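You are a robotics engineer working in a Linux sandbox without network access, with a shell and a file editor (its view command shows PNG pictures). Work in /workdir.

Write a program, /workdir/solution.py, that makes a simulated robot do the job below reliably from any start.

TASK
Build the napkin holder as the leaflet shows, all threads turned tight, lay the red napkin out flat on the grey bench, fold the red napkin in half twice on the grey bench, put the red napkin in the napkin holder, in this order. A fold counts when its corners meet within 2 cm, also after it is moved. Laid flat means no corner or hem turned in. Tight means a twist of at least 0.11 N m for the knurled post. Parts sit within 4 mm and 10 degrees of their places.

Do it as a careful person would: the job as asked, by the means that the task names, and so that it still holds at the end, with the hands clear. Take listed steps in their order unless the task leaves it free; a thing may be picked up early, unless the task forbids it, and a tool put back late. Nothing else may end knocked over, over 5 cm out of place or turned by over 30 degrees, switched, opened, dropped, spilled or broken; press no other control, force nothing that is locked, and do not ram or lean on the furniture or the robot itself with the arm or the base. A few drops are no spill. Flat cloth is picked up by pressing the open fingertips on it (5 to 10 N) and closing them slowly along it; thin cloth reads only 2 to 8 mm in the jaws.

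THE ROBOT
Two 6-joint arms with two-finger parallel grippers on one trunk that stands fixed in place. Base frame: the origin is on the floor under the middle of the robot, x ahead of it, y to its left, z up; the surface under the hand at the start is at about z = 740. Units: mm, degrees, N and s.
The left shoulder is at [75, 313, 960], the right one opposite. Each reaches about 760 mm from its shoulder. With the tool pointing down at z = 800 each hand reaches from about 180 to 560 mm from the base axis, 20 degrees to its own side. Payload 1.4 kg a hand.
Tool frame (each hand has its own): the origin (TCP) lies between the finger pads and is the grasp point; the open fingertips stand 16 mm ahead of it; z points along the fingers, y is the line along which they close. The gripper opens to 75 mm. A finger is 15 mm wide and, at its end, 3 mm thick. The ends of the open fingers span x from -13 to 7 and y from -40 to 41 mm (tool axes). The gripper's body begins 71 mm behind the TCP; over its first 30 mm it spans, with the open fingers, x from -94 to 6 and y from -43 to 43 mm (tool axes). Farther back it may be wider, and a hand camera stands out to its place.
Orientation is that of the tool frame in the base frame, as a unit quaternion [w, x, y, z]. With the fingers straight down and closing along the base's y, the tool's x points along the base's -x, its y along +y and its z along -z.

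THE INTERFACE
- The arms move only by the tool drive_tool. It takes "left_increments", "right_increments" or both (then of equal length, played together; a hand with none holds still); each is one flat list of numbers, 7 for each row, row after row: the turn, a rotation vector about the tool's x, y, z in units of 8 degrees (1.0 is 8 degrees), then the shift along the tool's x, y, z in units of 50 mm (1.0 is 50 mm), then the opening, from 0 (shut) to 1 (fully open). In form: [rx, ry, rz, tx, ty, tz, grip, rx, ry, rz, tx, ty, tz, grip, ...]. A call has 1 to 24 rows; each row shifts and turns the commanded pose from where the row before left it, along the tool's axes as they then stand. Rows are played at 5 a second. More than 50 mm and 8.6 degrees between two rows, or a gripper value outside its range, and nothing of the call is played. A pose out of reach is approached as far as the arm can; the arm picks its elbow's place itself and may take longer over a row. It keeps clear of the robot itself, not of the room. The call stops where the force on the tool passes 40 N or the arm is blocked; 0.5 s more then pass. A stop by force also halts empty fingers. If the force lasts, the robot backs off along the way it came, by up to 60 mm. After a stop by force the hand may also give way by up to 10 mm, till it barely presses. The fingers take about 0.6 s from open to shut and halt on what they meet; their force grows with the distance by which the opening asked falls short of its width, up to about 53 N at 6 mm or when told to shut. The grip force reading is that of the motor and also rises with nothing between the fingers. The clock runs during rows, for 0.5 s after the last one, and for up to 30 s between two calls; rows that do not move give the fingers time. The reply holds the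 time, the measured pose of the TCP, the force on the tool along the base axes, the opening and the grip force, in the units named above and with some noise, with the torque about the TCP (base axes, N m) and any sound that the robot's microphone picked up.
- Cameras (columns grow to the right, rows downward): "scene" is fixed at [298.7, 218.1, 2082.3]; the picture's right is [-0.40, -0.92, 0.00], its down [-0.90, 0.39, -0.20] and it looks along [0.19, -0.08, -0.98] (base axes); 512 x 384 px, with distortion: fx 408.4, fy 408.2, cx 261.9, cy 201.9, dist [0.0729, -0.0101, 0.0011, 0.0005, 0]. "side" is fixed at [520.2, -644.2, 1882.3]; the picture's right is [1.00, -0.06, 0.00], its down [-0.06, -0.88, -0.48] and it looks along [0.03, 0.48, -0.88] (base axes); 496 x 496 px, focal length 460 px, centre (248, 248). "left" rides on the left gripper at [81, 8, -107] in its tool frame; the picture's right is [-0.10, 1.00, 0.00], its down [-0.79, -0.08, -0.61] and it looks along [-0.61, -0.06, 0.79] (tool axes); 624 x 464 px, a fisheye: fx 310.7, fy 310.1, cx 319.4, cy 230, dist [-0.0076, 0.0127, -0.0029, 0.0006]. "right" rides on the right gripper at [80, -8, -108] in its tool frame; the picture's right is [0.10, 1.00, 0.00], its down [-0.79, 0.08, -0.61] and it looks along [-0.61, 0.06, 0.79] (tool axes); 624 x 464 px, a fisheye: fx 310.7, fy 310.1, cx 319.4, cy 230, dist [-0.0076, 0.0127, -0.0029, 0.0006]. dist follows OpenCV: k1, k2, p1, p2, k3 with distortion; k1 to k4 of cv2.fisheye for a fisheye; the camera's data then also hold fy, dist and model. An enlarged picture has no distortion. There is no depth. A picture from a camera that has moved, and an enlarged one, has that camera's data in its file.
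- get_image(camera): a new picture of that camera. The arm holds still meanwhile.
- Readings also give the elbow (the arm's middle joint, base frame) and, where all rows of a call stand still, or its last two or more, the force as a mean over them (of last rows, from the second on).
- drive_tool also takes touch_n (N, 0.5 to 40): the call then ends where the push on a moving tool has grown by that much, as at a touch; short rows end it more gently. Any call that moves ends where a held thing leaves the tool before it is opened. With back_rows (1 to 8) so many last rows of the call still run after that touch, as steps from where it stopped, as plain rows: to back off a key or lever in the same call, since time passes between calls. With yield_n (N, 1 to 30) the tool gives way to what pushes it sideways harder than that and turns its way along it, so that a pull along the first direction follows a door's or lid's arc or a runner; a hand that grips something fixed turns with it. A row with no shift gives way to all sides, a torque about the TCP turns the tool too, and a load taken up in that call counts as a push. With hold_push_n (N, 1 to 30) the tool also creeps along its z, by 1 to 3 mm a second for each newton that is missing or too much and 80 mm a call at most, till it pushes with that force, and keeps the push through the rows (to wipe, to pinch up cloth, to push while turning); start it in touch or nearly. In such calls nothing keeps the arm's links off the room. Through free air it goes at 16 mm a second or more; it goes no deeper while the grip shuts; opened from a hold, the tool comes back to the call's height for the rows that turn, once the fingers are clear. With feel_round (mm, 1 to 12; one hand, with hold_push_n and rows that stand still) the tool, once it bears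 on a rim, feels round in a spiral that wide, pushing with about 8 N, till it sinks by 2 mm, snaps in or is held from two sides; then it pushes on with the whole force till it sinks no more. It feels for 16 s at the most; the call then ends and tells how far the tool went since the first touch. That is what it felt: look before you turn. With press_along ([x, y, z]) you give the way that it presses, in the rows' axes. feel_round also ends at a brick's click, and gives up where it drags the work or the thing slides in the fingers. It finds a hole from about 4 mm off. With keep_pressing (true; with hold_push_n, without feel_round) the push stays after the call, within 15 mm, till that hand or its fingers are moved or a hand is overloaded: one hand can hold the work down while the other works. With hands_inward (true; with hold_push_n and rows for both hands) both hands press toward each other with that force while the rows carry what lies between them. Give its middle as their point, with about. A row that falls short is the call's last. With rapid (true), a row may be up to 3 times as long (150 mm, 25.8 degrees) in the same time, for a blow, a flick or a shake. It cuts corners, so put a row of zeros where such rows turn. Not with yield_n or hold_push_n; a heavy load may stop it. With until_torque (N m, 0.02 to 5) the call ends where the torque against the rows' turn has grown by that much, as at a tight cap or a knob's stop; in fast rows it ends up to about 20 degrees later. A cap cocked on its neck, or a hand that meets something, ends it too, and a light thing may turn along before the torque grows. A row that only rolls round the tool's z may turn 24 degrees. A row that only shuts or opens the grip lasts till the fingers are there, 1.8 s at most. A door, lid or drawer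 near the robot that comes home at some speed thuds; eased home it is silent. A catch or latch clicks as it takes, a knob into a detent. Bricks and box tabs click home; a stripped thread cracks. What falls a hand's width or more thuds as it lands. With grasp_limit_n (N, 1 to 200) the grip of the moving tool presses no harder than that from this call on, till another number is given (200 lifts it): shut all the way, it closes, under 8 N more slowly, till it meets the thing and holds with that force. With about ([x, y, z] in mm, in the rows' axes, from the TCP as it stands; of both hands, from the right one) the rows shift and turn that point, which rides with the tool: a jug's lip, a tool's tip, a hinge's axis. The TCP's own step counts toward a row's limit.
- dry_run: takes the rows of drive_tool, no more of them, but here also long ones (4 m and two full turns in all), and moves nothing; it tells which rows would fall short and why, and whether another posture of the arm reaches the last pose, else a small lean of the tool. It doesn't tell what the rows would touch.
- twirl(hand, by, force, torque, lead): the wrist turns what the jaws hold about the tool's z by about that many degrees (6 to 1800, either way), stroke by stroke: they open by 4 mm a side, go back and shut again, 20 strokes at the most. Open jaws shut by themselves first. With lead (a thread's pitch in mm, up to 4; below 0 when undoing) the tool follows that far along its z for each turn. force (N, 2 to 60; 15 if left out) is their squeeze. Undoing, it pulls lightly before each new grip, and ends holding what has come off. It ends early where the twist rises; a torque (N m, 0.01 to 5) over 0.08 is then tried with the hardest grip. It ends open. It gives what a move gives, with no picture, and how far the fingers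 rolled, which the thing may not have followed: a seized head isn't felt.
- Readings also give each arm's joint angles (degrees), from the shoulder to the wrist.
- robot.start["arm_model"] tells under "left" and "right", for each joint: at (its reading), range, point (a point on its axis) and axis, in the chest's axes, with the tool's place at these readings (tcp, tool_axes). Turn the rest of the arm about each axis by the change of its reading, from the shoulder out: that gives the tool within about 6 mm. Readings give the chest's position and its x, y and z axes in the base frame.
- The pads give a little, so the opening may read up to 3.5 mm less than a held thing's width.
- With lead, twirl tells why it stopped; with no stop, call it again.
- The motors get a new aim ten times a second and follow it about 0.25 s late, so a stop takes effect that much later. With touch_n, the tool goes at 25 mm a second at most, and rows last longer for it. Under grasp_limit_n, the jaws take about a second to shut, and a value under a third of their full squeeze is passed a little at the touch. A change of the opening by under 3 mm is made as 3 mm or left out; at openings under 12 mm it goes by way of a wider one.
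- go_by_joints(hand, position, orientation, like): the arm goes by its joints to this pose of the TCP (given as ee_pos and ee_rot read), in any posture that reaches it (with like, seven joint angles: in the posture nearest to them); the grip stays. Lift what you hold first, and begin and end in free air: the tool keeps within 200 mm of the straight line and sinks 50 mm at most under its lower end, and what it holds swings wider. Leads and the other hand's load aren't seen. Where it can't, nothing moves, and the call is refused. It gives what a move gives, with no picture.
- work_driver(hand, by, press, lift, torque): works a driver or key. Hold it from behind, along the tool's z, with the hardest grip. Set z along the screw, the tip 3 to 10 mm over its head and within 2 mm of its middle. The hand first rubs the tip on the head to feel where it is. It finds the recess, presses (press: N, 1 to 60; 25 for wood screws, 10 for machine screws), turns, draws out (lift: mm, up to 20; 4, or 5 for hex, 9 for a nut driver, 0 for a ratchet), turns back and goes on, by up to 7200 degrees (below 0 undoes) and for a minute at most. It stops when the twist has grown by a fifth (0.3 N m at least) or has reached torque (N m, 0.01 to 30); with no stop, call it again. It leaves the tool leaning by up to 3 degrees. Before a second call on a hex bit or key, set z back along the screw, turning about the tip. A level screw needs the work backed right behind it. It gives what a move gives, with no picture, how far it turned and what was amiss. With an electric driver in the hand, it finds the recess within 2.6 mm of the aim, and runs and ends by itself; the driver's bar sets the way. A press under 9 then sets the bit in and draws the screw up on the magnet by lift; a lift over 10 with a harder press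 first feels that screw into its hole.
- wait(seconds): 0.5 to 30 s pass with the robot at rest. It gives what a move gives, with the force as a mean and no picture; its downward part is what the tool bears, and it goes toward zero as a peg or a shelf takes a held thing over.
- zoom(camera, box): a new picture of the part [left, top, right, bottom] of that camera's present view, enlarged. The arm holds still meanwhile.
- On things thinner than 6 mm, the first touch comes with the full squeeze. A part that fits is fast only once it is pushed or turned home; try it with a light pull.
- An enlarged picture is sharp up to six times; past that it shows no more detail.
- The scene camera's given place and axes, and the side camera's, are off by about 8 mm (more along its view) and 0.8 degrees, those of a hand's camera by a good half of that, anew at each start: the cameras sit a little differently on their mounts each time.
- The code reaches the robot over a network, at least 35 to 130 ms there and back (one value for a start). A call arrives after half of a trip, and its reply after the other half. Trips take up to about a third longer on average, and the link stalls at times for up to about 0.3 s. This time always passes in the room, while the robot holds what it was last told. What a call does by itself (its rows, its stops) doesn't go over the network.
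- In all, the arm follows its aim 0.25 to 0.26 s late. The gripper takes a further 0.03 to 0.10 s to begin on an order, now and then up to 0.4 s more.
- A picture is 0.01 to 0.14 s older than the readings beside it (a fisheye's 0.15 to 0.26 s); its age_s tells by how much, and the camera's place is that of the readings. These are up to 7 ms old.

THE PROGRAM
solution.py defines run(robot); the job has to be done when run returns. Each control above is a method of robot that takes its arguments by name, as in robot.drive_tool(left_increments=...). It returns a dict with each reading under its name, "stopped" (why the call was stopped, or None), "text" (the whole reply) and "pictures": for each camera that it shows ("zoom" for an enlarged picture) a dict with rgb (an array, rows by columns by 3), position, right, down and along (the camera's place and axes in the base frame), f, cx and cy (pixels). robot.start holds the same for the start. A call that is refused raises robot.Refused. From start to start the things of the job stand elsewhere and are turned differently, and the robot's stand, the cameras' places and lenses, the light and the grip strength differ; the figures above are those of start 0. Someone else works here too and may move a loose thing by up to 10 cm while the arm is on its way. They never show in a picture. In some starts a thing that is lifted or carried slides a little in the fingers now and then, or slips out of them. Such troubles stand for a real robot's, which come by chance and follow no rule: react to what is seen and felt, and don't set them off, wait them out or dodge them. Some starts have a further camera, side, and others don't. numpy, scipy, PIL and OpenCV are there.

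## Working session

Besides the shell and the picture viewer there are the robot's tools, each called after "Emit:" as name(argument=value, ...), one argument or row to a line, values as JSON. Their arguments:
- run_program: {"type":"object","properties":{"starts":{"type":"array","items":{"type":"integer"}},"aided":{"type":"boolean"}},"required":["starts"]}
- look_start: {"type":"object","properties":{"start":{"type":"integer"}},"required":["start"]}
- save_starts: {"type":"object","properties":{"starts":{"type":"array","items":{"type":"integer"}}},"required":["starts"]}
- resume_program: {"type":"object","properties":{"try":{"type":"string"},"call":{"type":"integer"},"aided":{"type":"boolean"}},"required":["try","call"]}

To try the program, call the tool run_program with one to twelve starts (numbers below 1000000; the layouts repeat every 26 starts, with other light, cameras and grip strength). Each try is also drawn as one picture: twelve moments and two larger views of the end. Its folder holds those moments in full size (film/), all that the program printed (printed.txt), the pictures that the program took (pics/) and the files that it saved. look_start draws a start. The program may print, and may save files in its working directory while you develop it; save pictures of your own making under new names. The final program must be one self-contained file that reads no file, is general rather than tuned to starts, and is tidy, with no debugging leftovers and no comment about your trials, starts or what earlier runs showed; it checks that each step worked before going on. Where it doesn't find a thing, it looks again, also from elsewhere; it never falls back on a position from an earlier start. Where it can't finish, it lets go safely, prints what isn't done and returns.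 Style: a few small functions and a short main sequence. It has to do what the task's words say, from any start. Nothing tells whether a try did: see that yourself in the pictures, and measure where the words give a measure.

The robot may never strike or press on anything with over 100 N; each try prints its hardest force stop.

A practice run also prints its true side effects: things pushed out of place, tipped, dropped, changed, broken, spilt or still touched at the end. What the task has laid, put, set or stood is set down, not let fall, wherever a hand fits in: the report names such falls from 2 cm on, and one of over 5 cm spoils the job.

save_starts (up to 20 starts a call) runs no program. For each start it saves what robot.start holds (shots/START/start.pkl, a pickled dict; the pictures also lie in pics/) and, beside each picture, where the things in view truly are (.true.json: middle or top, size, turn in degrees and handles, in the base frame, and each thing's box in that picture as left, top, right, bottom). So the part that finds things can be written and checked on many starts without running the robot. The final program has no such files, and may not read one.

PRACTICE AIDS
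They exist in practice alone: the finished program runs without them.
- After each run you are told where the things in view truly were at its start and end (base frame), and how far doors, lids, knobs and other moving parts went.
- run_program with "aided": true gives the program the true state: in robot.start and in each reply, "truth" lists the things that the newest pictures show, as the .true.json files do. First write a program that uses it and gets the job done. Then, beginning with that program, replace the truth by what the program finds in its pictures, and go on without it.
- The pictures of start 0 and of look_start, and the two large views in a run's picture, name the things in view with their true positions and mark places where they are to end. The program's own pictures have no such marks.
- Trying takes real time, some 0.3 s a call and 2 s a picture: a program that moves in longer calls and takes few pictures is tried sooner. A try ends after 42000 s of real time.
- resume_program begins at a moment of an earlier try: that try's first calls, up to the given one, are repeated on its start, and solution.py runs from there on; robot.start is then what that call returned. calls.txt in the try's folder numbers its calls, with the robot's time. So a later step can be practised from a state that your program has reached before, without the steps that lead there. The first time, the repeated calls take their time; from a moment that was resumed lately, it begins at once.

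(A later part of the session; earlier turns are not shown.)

View /workdir/a.png

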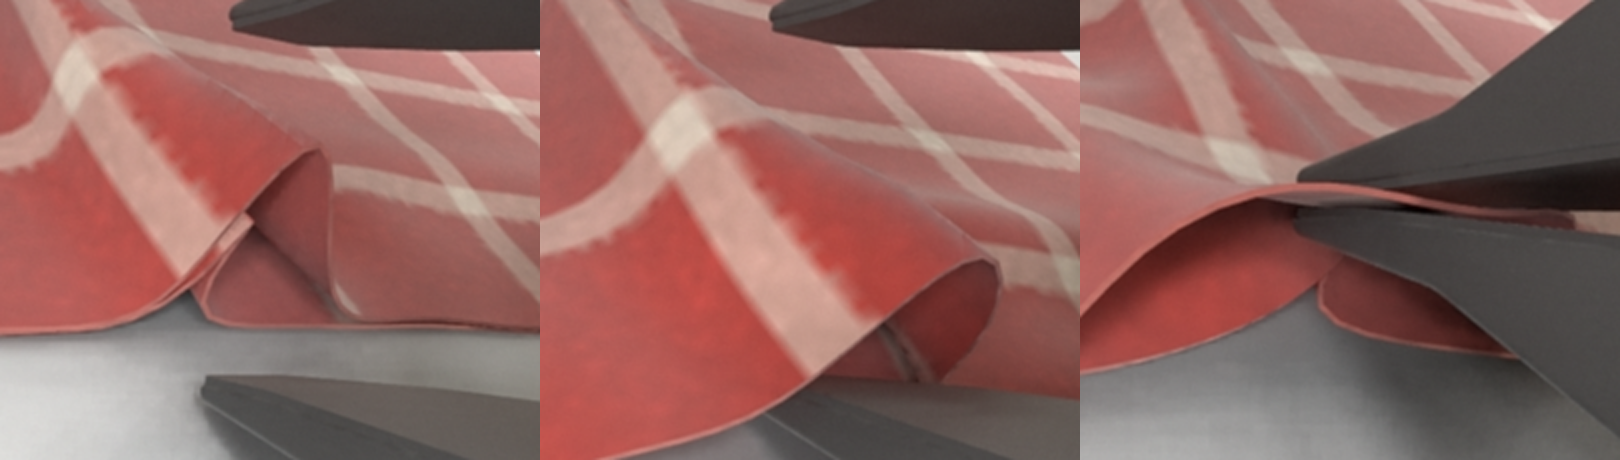

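```bash
cd /workdir && cat > tests/t8.py <<'E'
exec_src = None
def lab(room, hand, place, inward, name, opening, widths, press=8, undo=True):
    rig = room.rig
    tool = flat_pose(*place, heading(inward), CLOTH_Z + 6) @ turn(Y, -20) @ DOWN @ pose(-FINGERTIPS)
    hand.go(moved(tool, 25 * Z), 30, opening=opening); hand.go(tool, 20); hand.settle(tool, 1.3, 3); rest = moved(hand.aim, -6 * Z)
    pressed = lambda w, share=1.0, j=0.0: (hand.pushing(rest, -share * press * Z, FINGERTIPS) @ shift(j), w)
    rig.drive({hand: [pressed(opening, s) for s in (0, 0.3, 0.6, 1, 1)]})
    for i, w in enumerate(widths):
        rig.drive({hand: [pressed(w, 1, 0.6), pressed(w)]})
        v = hand.picture(); z = room.rig.zoom(v, carry(hand.pose, box((0, -10), (-42, 42), (0, 25)))); keep(z, f'{name}{i}')
    if undo: rig.drive({hand: [pressed(w, 1, 0.6 * (i % 2)) for i, w in enumerate([*np.arange(widths[-1], opening, 5), opening, opening])]})
    hand.follow([rest, moved(rest, 10 * Z), moved(rest, 30 * Z)])
    v = hand.picture(); z = room.rig.zoom(v, carry(hand.pose, box((0, -30), (-50, 50), (20, 55)))); keep(z, f'{name}{len(widths)}')
@guard
def run(robot):
    src = f'090_start{start_no()}'
    room, _ = restore(robot, src, first_t(src)); relink(room); rig = room.rig
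    for h in rig.hands: h.squeeze = 0
    c = look(room, 't'); d = plan_arch(room, c, unit(c.tc.mean(0)[:2] - c.centre)); paths = d.paths(0, 1)
    hand = next(h for h, g in d.grips.items() if g[1].faces); other = rig.other(hand); sign, pinch, _ = d.grips[hand]
    ahead, inward = d.start[:2, 0], -sign * d.start[:2, 1]
    travel(room, hand, flat_pose(*pinch.place, heading(inward), CLOTH_Z + 60) @ turn(Y, -20) @ DOWN @ pose(-FINGERTIPS), 74)
    lab(room, hand, pinch.place - 6 * inward + 6 * ahead, inward, 'A', 74, (68, 62, 56)); say('A', state(room, d.start))
    lab(room, hand, pinch.place + 12 * inward + 6 * ahead, inward, 'B', 74, (68, 62, 56)); say('B', state(room, d.start))
    lab(room, hand, pinch.place - 6 * inward + 6 * ahead, inward, 'C', 56, (50, 44, 38)); say('C', state(room, d.start))
    travel(room, other, moved(backed(paths[other][0], 25), 25 * Z), 48)
    take_pleats(rig, c, {other: (paths[other][0], d.grips[other][1])}); say('closed', state(room, d.start))
    lab(room, hand, pinch.place - 6 * inward, inward, 'D', 74, (68, 62, 56), undo=False); say('D', state(room, d.start))
E
python3 - <<'E'
s=open('/workdir/tests/t7.py').read().split('@guard')[0]; open('/workdir/tests/t7c.py','w').write(s)
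E
python3 build.py tests/cloth_common.py tests/t7c.py tests/t8.py
```

```text
(no output)
```

Emit:
resume_program(
  try="090_start3",
  call=109,
  aided=true,
)

```text
start 3: the program ran to its end; ended at 282 s after 94 calls; force stops 0; side effects: napkin is still touched; picture: runs/129_start3/film.png
truly, at the start (base frame, mm): napkin holder middle [508.0, -368.0, 752.0], turned 42.0 degrees; name plate middle [340.0, 391.0, 769.0], turned -103.0 degrees; wire rail middle [527.0, 383.0, 778.0], turned -103.0 degrees; knurled post middle [647.0, 407.0, 751.0], turned 43.0 degrees; wire rail middle [510.0, 315.0, 778.0], turned -103.0 degrees; knurled post middle [386.0, 378.0, 760.0], turned -58.0 degrees; red napkin middle [506.0, -6.0, 759.0], its own corners [[539.0, 16.0, 741.0], [593.0, -76.0, 742.0], [491.0, -103.0, 741.0], [377.0, 105.0, 741.0]], 24% lying open; grey bench top [648.0, -20.0, 740.0], turned -90.0 degrees; napkin holder top [508.0, -368.0, 752.0], turned 42.0 degrees; rail board middle [465.0, 361.0, 755.0], turned -103.0 degrees
truly, at the end (base frame, mm): napkin holder middle [508.0, -368.0, 752.0], turned 42.0 degrees; name plate middle [340.0, 391.0, 769.0], turned -103.0 degrees; wire rail middle [527.0, 383.0, 778.0], turned -103.0 degrees; knurled post middle [647.0, 407.0, 751.0], turned 43.0 degrees; wire rail middle [510.0, 315.0, 778.0], turned -103.0 degrees; knurled post middle [386.0, 378.0, 760.0], turned -58.0 degrees; red napkin middle [429.0, 28.0, 742.0], its own corners [[619.0, -27.0, 741.0], [273.0, -86.0, 741.0], [269.0, -86.0, 746.0], [614.0, -29.0, 742.0]], 47% lying open; grey bench top [648.0, -20.0, 740.0], turned -90.0 degrees; napkin holder top [508.0, -368.0, 752.0], turned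 42.0 degrees; rail board middle [465.0, 361.0, 755.0], turned -103.0 degrees
A 373 x 192 -176 -181  187 y -92  -98  -97  -93 z -1  -1   4  -1 [0.0, 74.5]
B 370 x 192 -171 -177  187 y -91 -101 -100  -93 z -1  -1   4  -1 [0.0, 73.8]
C 367 x 196 -166 -171  190 y -90 -106 -106  -90 z -1  -1   4   0 [0.0, 55.8]
closed 373 x 198 -169 -174  193 y -69  -92  -91  -69 z -1  -1   4   0 [4.1, 55.8]
D 355 x 190 -160 -164  185 y -76 -100 -100  -77 z -1  -1   4   0 [2.0, 54.1]
```

```bash
cd /workdir/dev && cat > grid2.py <<'E'
# grid2.py RUN cols w h names...
import sys
from util import *
run,cols,w,h=sys.argv[1],*map(int,sys.argv[2:5]); t=[]
for n in sys.argv[5:]:
    r,_,m=n.rpartition('/'); p=f'/workdir/runs/{r or run}/{m}.png'
    try: im=cv2.resize(np.array(Image.open(p).convert('RGB')),(w,h),interpolation=cv2.INTER_AREA)
    except Exception: im=np.zeros((h,w,3),np.uint8)
    cv2.putText(im,n[-24:],(2,14),0,.5,(255,255,0),1); t.append(im)
while len(t)%cols: t.append(np.zeros((h,w,3),np.uint8))
save('/workdir/a.png',np.vstack([np.hstack(t[i:i+cols]) for i in range(0,len(t),cols)]))
E
rm -f ../a.png; ../py grid2.py 129_start3 4 340 250 {A,B,C,D}{0,1,2,3}
```

```text
(no output)
```

View /workdir/a.png

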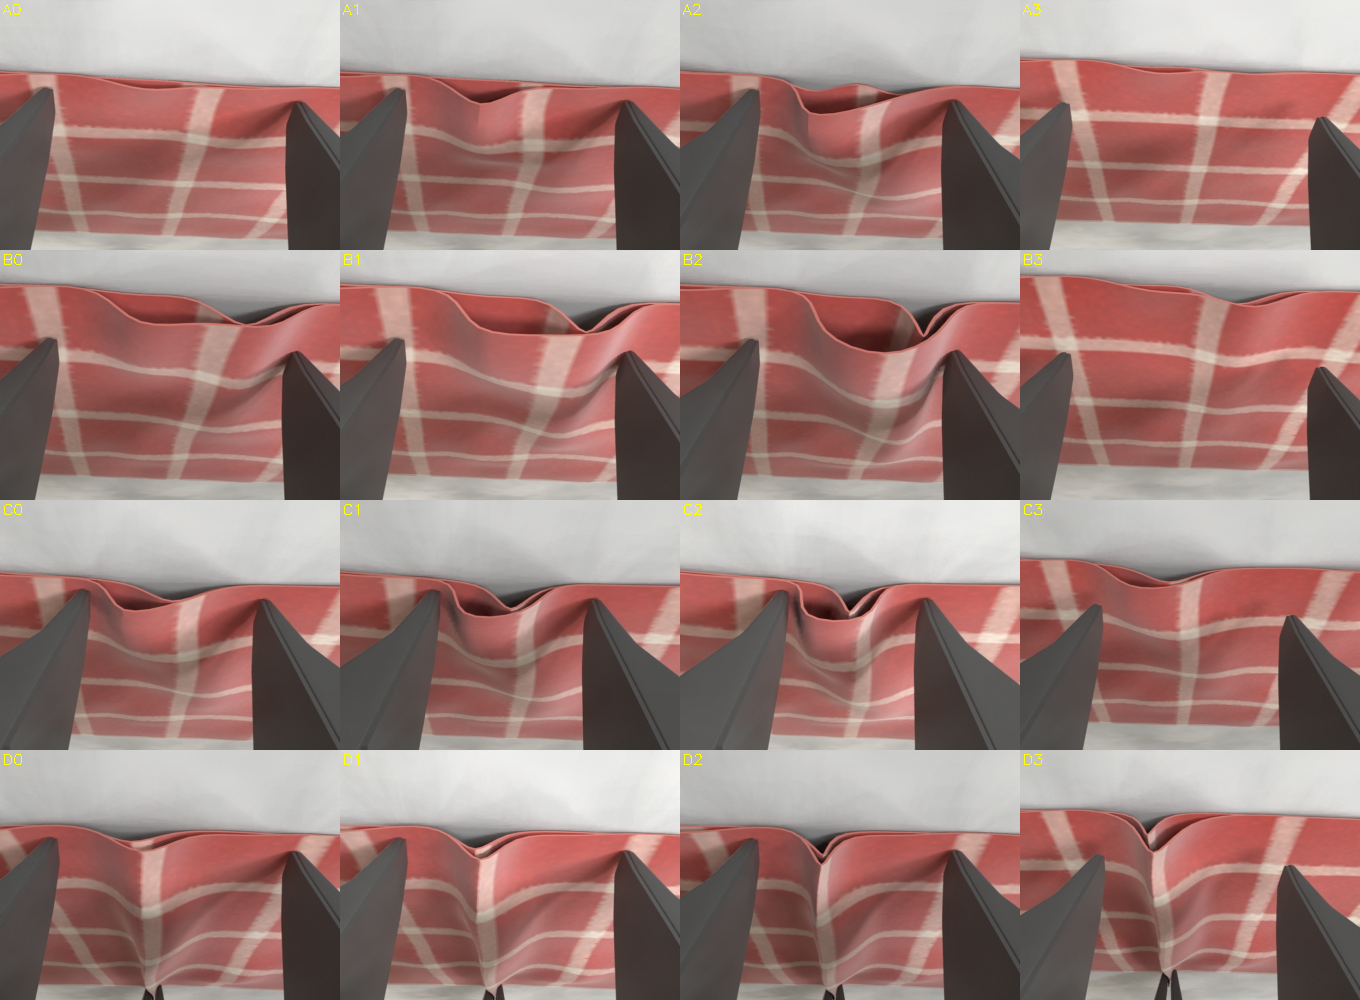

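```bash
cd /workdir && ./py - <<'E'
s=open('tests/t7c.py').read()
a=s.index("V = dict"); b=s.index("    def leave")
new='''V = dict(behind=0, deep=15, shut=58, lift=12, gape=30, enter=0, back=7)
class Arch(Drape):
    def take(self, cloth):
        rig, paths = self.room.rig, self.paths(0, 1)
        hand = next(h for h, g in self.grips.items() if g[1].faces); other = rig.other(hand); sign, pinch, _ = self.grips[hand]; self.faced = hand
        ahead, inward = self.start[:3, 0], -sign * self.start[:3, 1]
        draw = pinch._replace(place=pinch.place + (V['behind'] * ahead - 4 * inward)[:2])
        tool = flat_pose(*draw.place, heading(inward), CLOTH_Z + 6) @ turn(Y, -22) @ turn(Z, 180) @ DOWN @ pose(-FINGERTIPS)
        hand.go(moved(tool, 40 * Z), 30, opening=pinch.opening); hand.go(tool, 20); hand.settle(tool, 2.0, 1)
        seen = seen_shift(hand, cloth, draw.place, np.zeros(3))
        shifts = take_pleats(rig, cloth, {other: (paths[other][0], self.grips[other][1])})
        if not shifts: return {}
        hand.settle(moved(tool, seen), 1.3, 3)
        press_and_close(rig, {hand: draw})
        miss = off_middle(hand, cloth, draw, (pinch.opening - pinch.shut) / 2)
        seen = seen + ((carry(hand.pose, FINGERTIPS) - carry(tool, FINGERTIPS) - seen) @ ahead - miss * draw.closing @ ahead[:2]) * ahead
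        say(' draw', state(self.room, self.start), round(miss, 1), (seen @ self.start[:3, :3]).round(1)); edge_view(self.room, hand, 'draw')
        base = moved(paths[hand][0], seen + (V['enter'] - FACES[0]) * ahead); up = base[:3, 1] * np.sign(base[2, 1])
        def jaws(deep, rise, opening=V['gape'], back=0): return moved(base, deep * inward + back * ahead + (rise - FACES[1] - 2) * Z + up * opening / 2)
        hand.follow([moved(hand.aim, 15 * Z), moved(hand.aim, 30 * Z)])
        hand.go(jaws(-28, 30), 30, opening=V['gape']); hand.go(jaws(-24, 6), 15); hand.settle(jaws(-24, 6), 1.3, 3); lag = at(hand.aim) - at(jaws(-24, 6))
        low = FINGERTIPS - base[:3, :3].T @ up * V['gape'] / 2
        skim = lambda deep, rise, force: (hand.pushing(moved(jaws(deep, rise), lag), -force * Z, low), V['gape'])
        rig.drive({hand: [skim(-24, 4, 0), skim(-24, 2, 1), skim(-24, 1, 2), skim(-22, 1, 3)]})
        where = lambda: carry(inv(self.start), carry(hand.pose, low)).round(1).tolist()
        edge_view(self.room, hand, 'out'); print('   tip', where())
        for i, deep in enumerate((-12, -6, 0, 4)):
            rig.drive({hand: [skim(deep - 3, 1, 3), skim(deep, 1, 3)]}); edge_view(self.room, hand, f'in{i}'); print('   tip', where())
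        rig.drive({hand: [(moved(jaws(0, 3 + (V['lift'] - 3) * min(1, 2 * s), V['gape'] * min(1, 1.5 - 1.5 * s), V['back'] * min(1, 1.5 * s)), lag), V['gape'] * min(1, 1.5 - 1.5 * s)) for s in (0.15, 0.3, 0.45, 0.6, 0.8, 1, 1, 1)]})
        wait_for_squeeze(rig, [hand]); edge_view(self.room, hand, 'shut'); say(' shut', state(self.room, self.start))
        return {**shifts, hand: seen}
'''
s=s[:a]+new+s[b:]
s=s.replace("leans=(55, 50, 45)","leans=(58, 52)").replace("box((10, -25), (-50, 50), (-25, 50))","box((10, -25), (-38, 38), (-15, 45))")
open('tests/t7c.py','w').write(s)
open('tests/t7.py','w').write('@guard'+open('tests/t7.py').read().split('@guard')[1])
from sub import sub
sub('h_handling.py','((55 - lean) / 2','((58 - lean) / 2')
E
python3 build.py tests/cloth_common.py tests/t7c.py tests/t7.py
```

```text
Traceback (most recent call last):
  File "<stdin>", line 38, in <module>
IndexError: list index out of range
```

Emit:
resume_program(
  try="090_start3",
  call=109,
  aided=true,
)

```text
start 3: the program crashed; ended at 190 s after 0 calls; force stops 0; side effects: none; picture: runs/130_start3/film.png
truly, at the start (base frame, mm): napkin holder middle [508.0, -368.0, 752.0], turned 42.0 degrees; name plate middle [340.0, 391.0, 769.0], turned -103.0 degrees; wire rail middle [527.0, 383.0, 778.0], turned -103.0 degrees; knurled post middle [647.0, 407.0, 751.0], turned 43.0 degrees; wire rail middle [510.0, 315.0, 778.0], turned -103.0 degrees; knurled post middle [386.0, 378.0, 760.0], turned -58.0 degrees; red napkin middle [506.0, -6.0, 759.0], its own corners [[539.0, 16.0, 741.0], [593.0, -76.0, 742.0], [491.0, -103.0, 741.0], [377.0, 105.0, 741.0]], 24% lying open; grey bench top [648.0, -20.0, 740.0], turned -90.0 degrees; napkin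 holder top [508.0, -368.0, 752.0], turned 42.0 degrees; rail board middle [465.0, 361.0, 755.0], turned -103.0 degrees
truly, at the end (base frame, mm): napkin holder middle [508.0, -368.0, 752.0], turned 42.0 degrees; name plate middle [340.0, 391.0, 769.0], turned -103.0 degrees; wire rail middle [527.0, 383.0, 778.0], turned -103.0 degrees; knurled post middle [647.0, 407.0, 751.0], turned 43.0 degrees; wire rail middle [510.0, 315.0, 778.0], turned -103.0 degrees; knurled post middle [386.0, 378.0, 760.0], turned -58.0 degrees; red napkin middle [425.0, 27.0, 741.0], its own corners [[626.0, -39.0, 741.0], [252.0, -82.0, 741.0], [246.0, -81.0, 746.0], [620.0, -41.0, 741.0]], 51% lying open; grey bench top [648.0, -20.0, 740.0], turned -90.0 degrees; napkin holder top [508.0, -368.0, 752.0], turned 42.0 degrees; rail board middle [465.0, 361.0, 755.0], turned -103.0 degrees
Traceback (most recent call last):
KeyError: 'run'
```

```bash
cd /workdir/dev && rm -f ../a.png; ../py grid2.py 130_start3 4 390 290 adraw aout ain0 ain1 ain2 ain3 ashut adown; grep -E "seen|pinched|after|tip|stopped" ../runs/130_start3/log.txt | cut -c1-120
```

```text
(no output)
```

View /workdir/a.png

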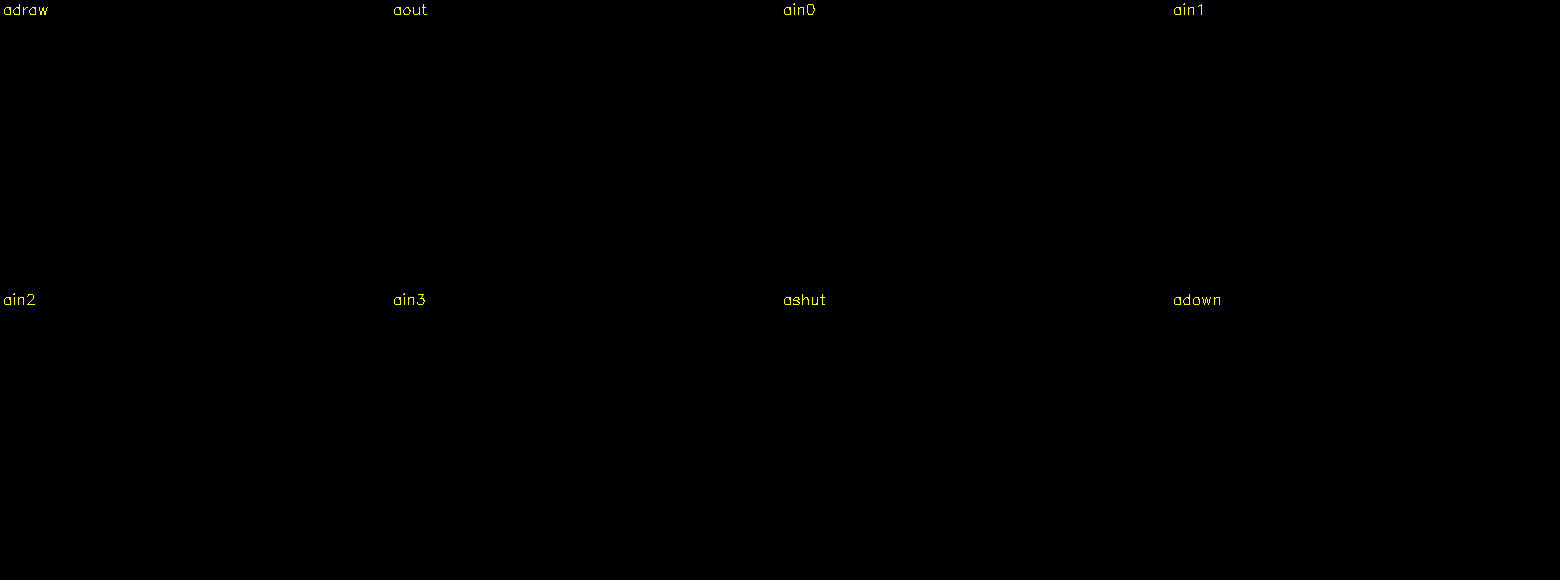

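```bash
cd /workdir; wc -l src/*.py tests/t7c.py tests/cloth_common.py; cat tests/t7c.py
```

```text
   235 src/a_geometry.py
   165 src/a_vision.py
    65 src/a_zshapes.py
   191 src/b_robot.py
   181 src/c_plan.py
   205 src/d_survey.py
   326 src/e_parts.py
   634 src/f_assemble.py
   145 src/g_cloth.py
   341 src/h_handling.py
   156 src/i_napkin.py
    54 tests/t7c.py
    62 tests/cloth_common.py
  2760 total
def first_t(run):
    import re
    return int(re.search(r'checkpoint t_\d+: call (\d+)', open(f'/workdir/runs/{run}/log.txt').read())[1])
def state(room, frame, fresh=True):
    if fresh: room.rig.robot.get_image(camera='scene')
    tc = tcs(room); p = carry(inv(frame), tc)
    return f'{pair_gaps(tc)[-1]:3d} x' + ' '.join('%4.0f' % v for v in p[:, 0]) + ' y' + ' '.join('%4.0f' % v for v in p[:, 1]) + ' z' + ' '.join('%3.0f' % v for v in p[:, 2]) + f' {[h.width for h in room.rig.hands]}'
def edge_view(room, h, name):
    v = h.picture(); z = room.rig.zoom(v, carry(h.pose, box((10, -25), (-38, 38), (-15, 45)))); keep(z, tag[0] + name)
V = dict(behind=0, deep=15, shut=58, lift=12, gape=30, enter=0, back=7)
class Arch(Drape):
    def take(self, cloth):
        rig, paths = self.room.rig, self.paths(0, 1)
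        hand = next(h for h, g in self.grips.items() if g[1].faces); other = rig.other(hand); sign, pinch, _ = self.grips[hand]; self.faced = hand
        ahead, inward = self.start[:3, 0], -sign * self.start[:3, 1]
        draw = pinch._replace(place=pinch.place + (V['behind'] * ahead - 4 * inward)[:2])
        tool = flat_pose(*draw.place, heading(inward), CLOTH_Z + 6) @ turn(Y, -22) @ turn(Z, 180) @ DOWN @ pose(-FINGERTIPS)
        hand.go(moved(tool, 40 * Z), 30, opening=pinch.opening); hand.go(tool, 20); hand.settle(tool, 2.0, 1)
        seen = seen_shift(hand, cloth, draw.place, np.zeros(3))
        shifts = take_pleats(rig, cloth, {other: (paths[other][0], self.grips[other][1])})
        if not shifts: return {}
        hand.settle(moved(tool, seen), 1.3, 3)
        press_and_close(rig, {hand: draw})
        miss = off_middle(hand, cloth, draw, (pinch.opening - pinch.shut) / 2)
        seen = seen + ((carry(hand.pose, FINGERTIPS) - carry(tool, FINGERTIPS) - seen) @ ahead - miss * draw.closing @ ahead[:2]) * ahead
        say(' draw', state(self.room, self.start), round(miss, 1), (seen @ self.start[:3, :3]).round(1)); edge_view(self.room, hand, 'draw')
        base = moved(paths[hand][0], seen + (V['enter'] - FACES[0]) * ahead); up = base[:3, 1] * np.sign(base[2, 1])
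        def jaws(deep, rise, opening=V['gape'], back=0): return moved(base, deep * inward + back * ahead + (rise - FACES[1] - 2) * Z + up * opening / 2)
        hand.follow([moved(hand.aim, 15 * Z), moved(hand.aim, 30 * Z)])
        hand.go(jaws(-28, 30), 30, opening=V['gape']); hand.go(jaws(-24, 6), 15); hand.settle(jaws(-24, 6), 1.3, 3); lag = at(hand.aim) - at(jaws(-24, 6))
        low = FINGERTIPS - base[:3, :3].T @ up * V['gape'] / 2
        skim = lambda deep, rise, force: (hand.pushing(moved(jaws(deep, rise), lag), -force * Z, low), V['gape'])
        rig.drive({hand: [skim(-24, 4, 0), skim(-24, 2, 1), skim(-24, 1, 2), skim(-22, 1, 3)]})
        where = lambda: carry(inv(self.start), carry(hand.pose, low)).round(1).tolist()
        edge_view(self.room, hand, 'out'); print('   tip', where())
        for i, deep in enumerate((-12, -6, 0, 4)):
            rig.drive({hand: [skim(deep - 3, 1, 3), skim(deep, 1, 3)]}); edge_view(self.room, hand, f'in{i}'); print('   tip', where())
        rig.drive({hand: [(moved(jaws(0, 3 + (V['lift'] - 3) * min(1, 2 * s), V['gape'] * min(1, 1.5 - 1.5 * s), V['back'] * min(1, 1.5 * s)), lag), V['gape'] * min(1, 1.5 - 1.5 * s)) for s in (0.15, 0.3, 0.45, 0.6, 0.8, 1, 1, 1)]})
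        wait_for_squeeze(rig, [hand]); edge_view(self.room, hand, 'shut'); say(' shut', state(self.room, self.start))
        return {**shifts, hand: seen}
    def leave(self):
        rig, paths, hand = self.room.rig, self.paths(-3), self.faced; other = rig.other(hand); edge_view(self.room, hand, 'down'); say(' down', state(self.room, self.end))
        tool = paths[hand][0]; up = tool[:3, 1] * np.sign(tool[2, 1]); outward = self.grips[hand][0] * self.end[:3, 1]
        rig.drive({hand: [(moved(tool, up * 8 + out * outward + z * Z), 16) for out, z in ((0, 0), (0, 0), (0, 0), (8, 1), (16, 2), (26, 4), (36, 20), (40, 60))],
                   other: [(paths[other][0], 0)] * 4 + [(blend(*paths[other][:2], s), s * 18) for s in (0.5, 1, 1)] + [(paths[other][2], 18)]})
def watch_hang(d): say(' hang', state(d.room, d.end)); snap(d.room, 'hang', ['side'])
def watch_down(d): pass
def watch_pinch(rig, name): pass
def go(room, c, d, name):
    tag[0] = name; require(d.grips, 'no grips ' + name); mark(c, d); say(name, state(room, d.start, False), round(d.cost))
    d.play(c); c = look(room, name); say(' laid', state(room, d.end, False)); return c
def plan_arch(room, c, opened):
    a, b = middle_pinches(c, opened, (V['deep'], 14))
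    return fold_drape(room, [a._replace(faces=True, leans=(58, 52), opening=74, press=8, shut=V['shut']), b._replace(opening=48, press=9)], Arch)
```

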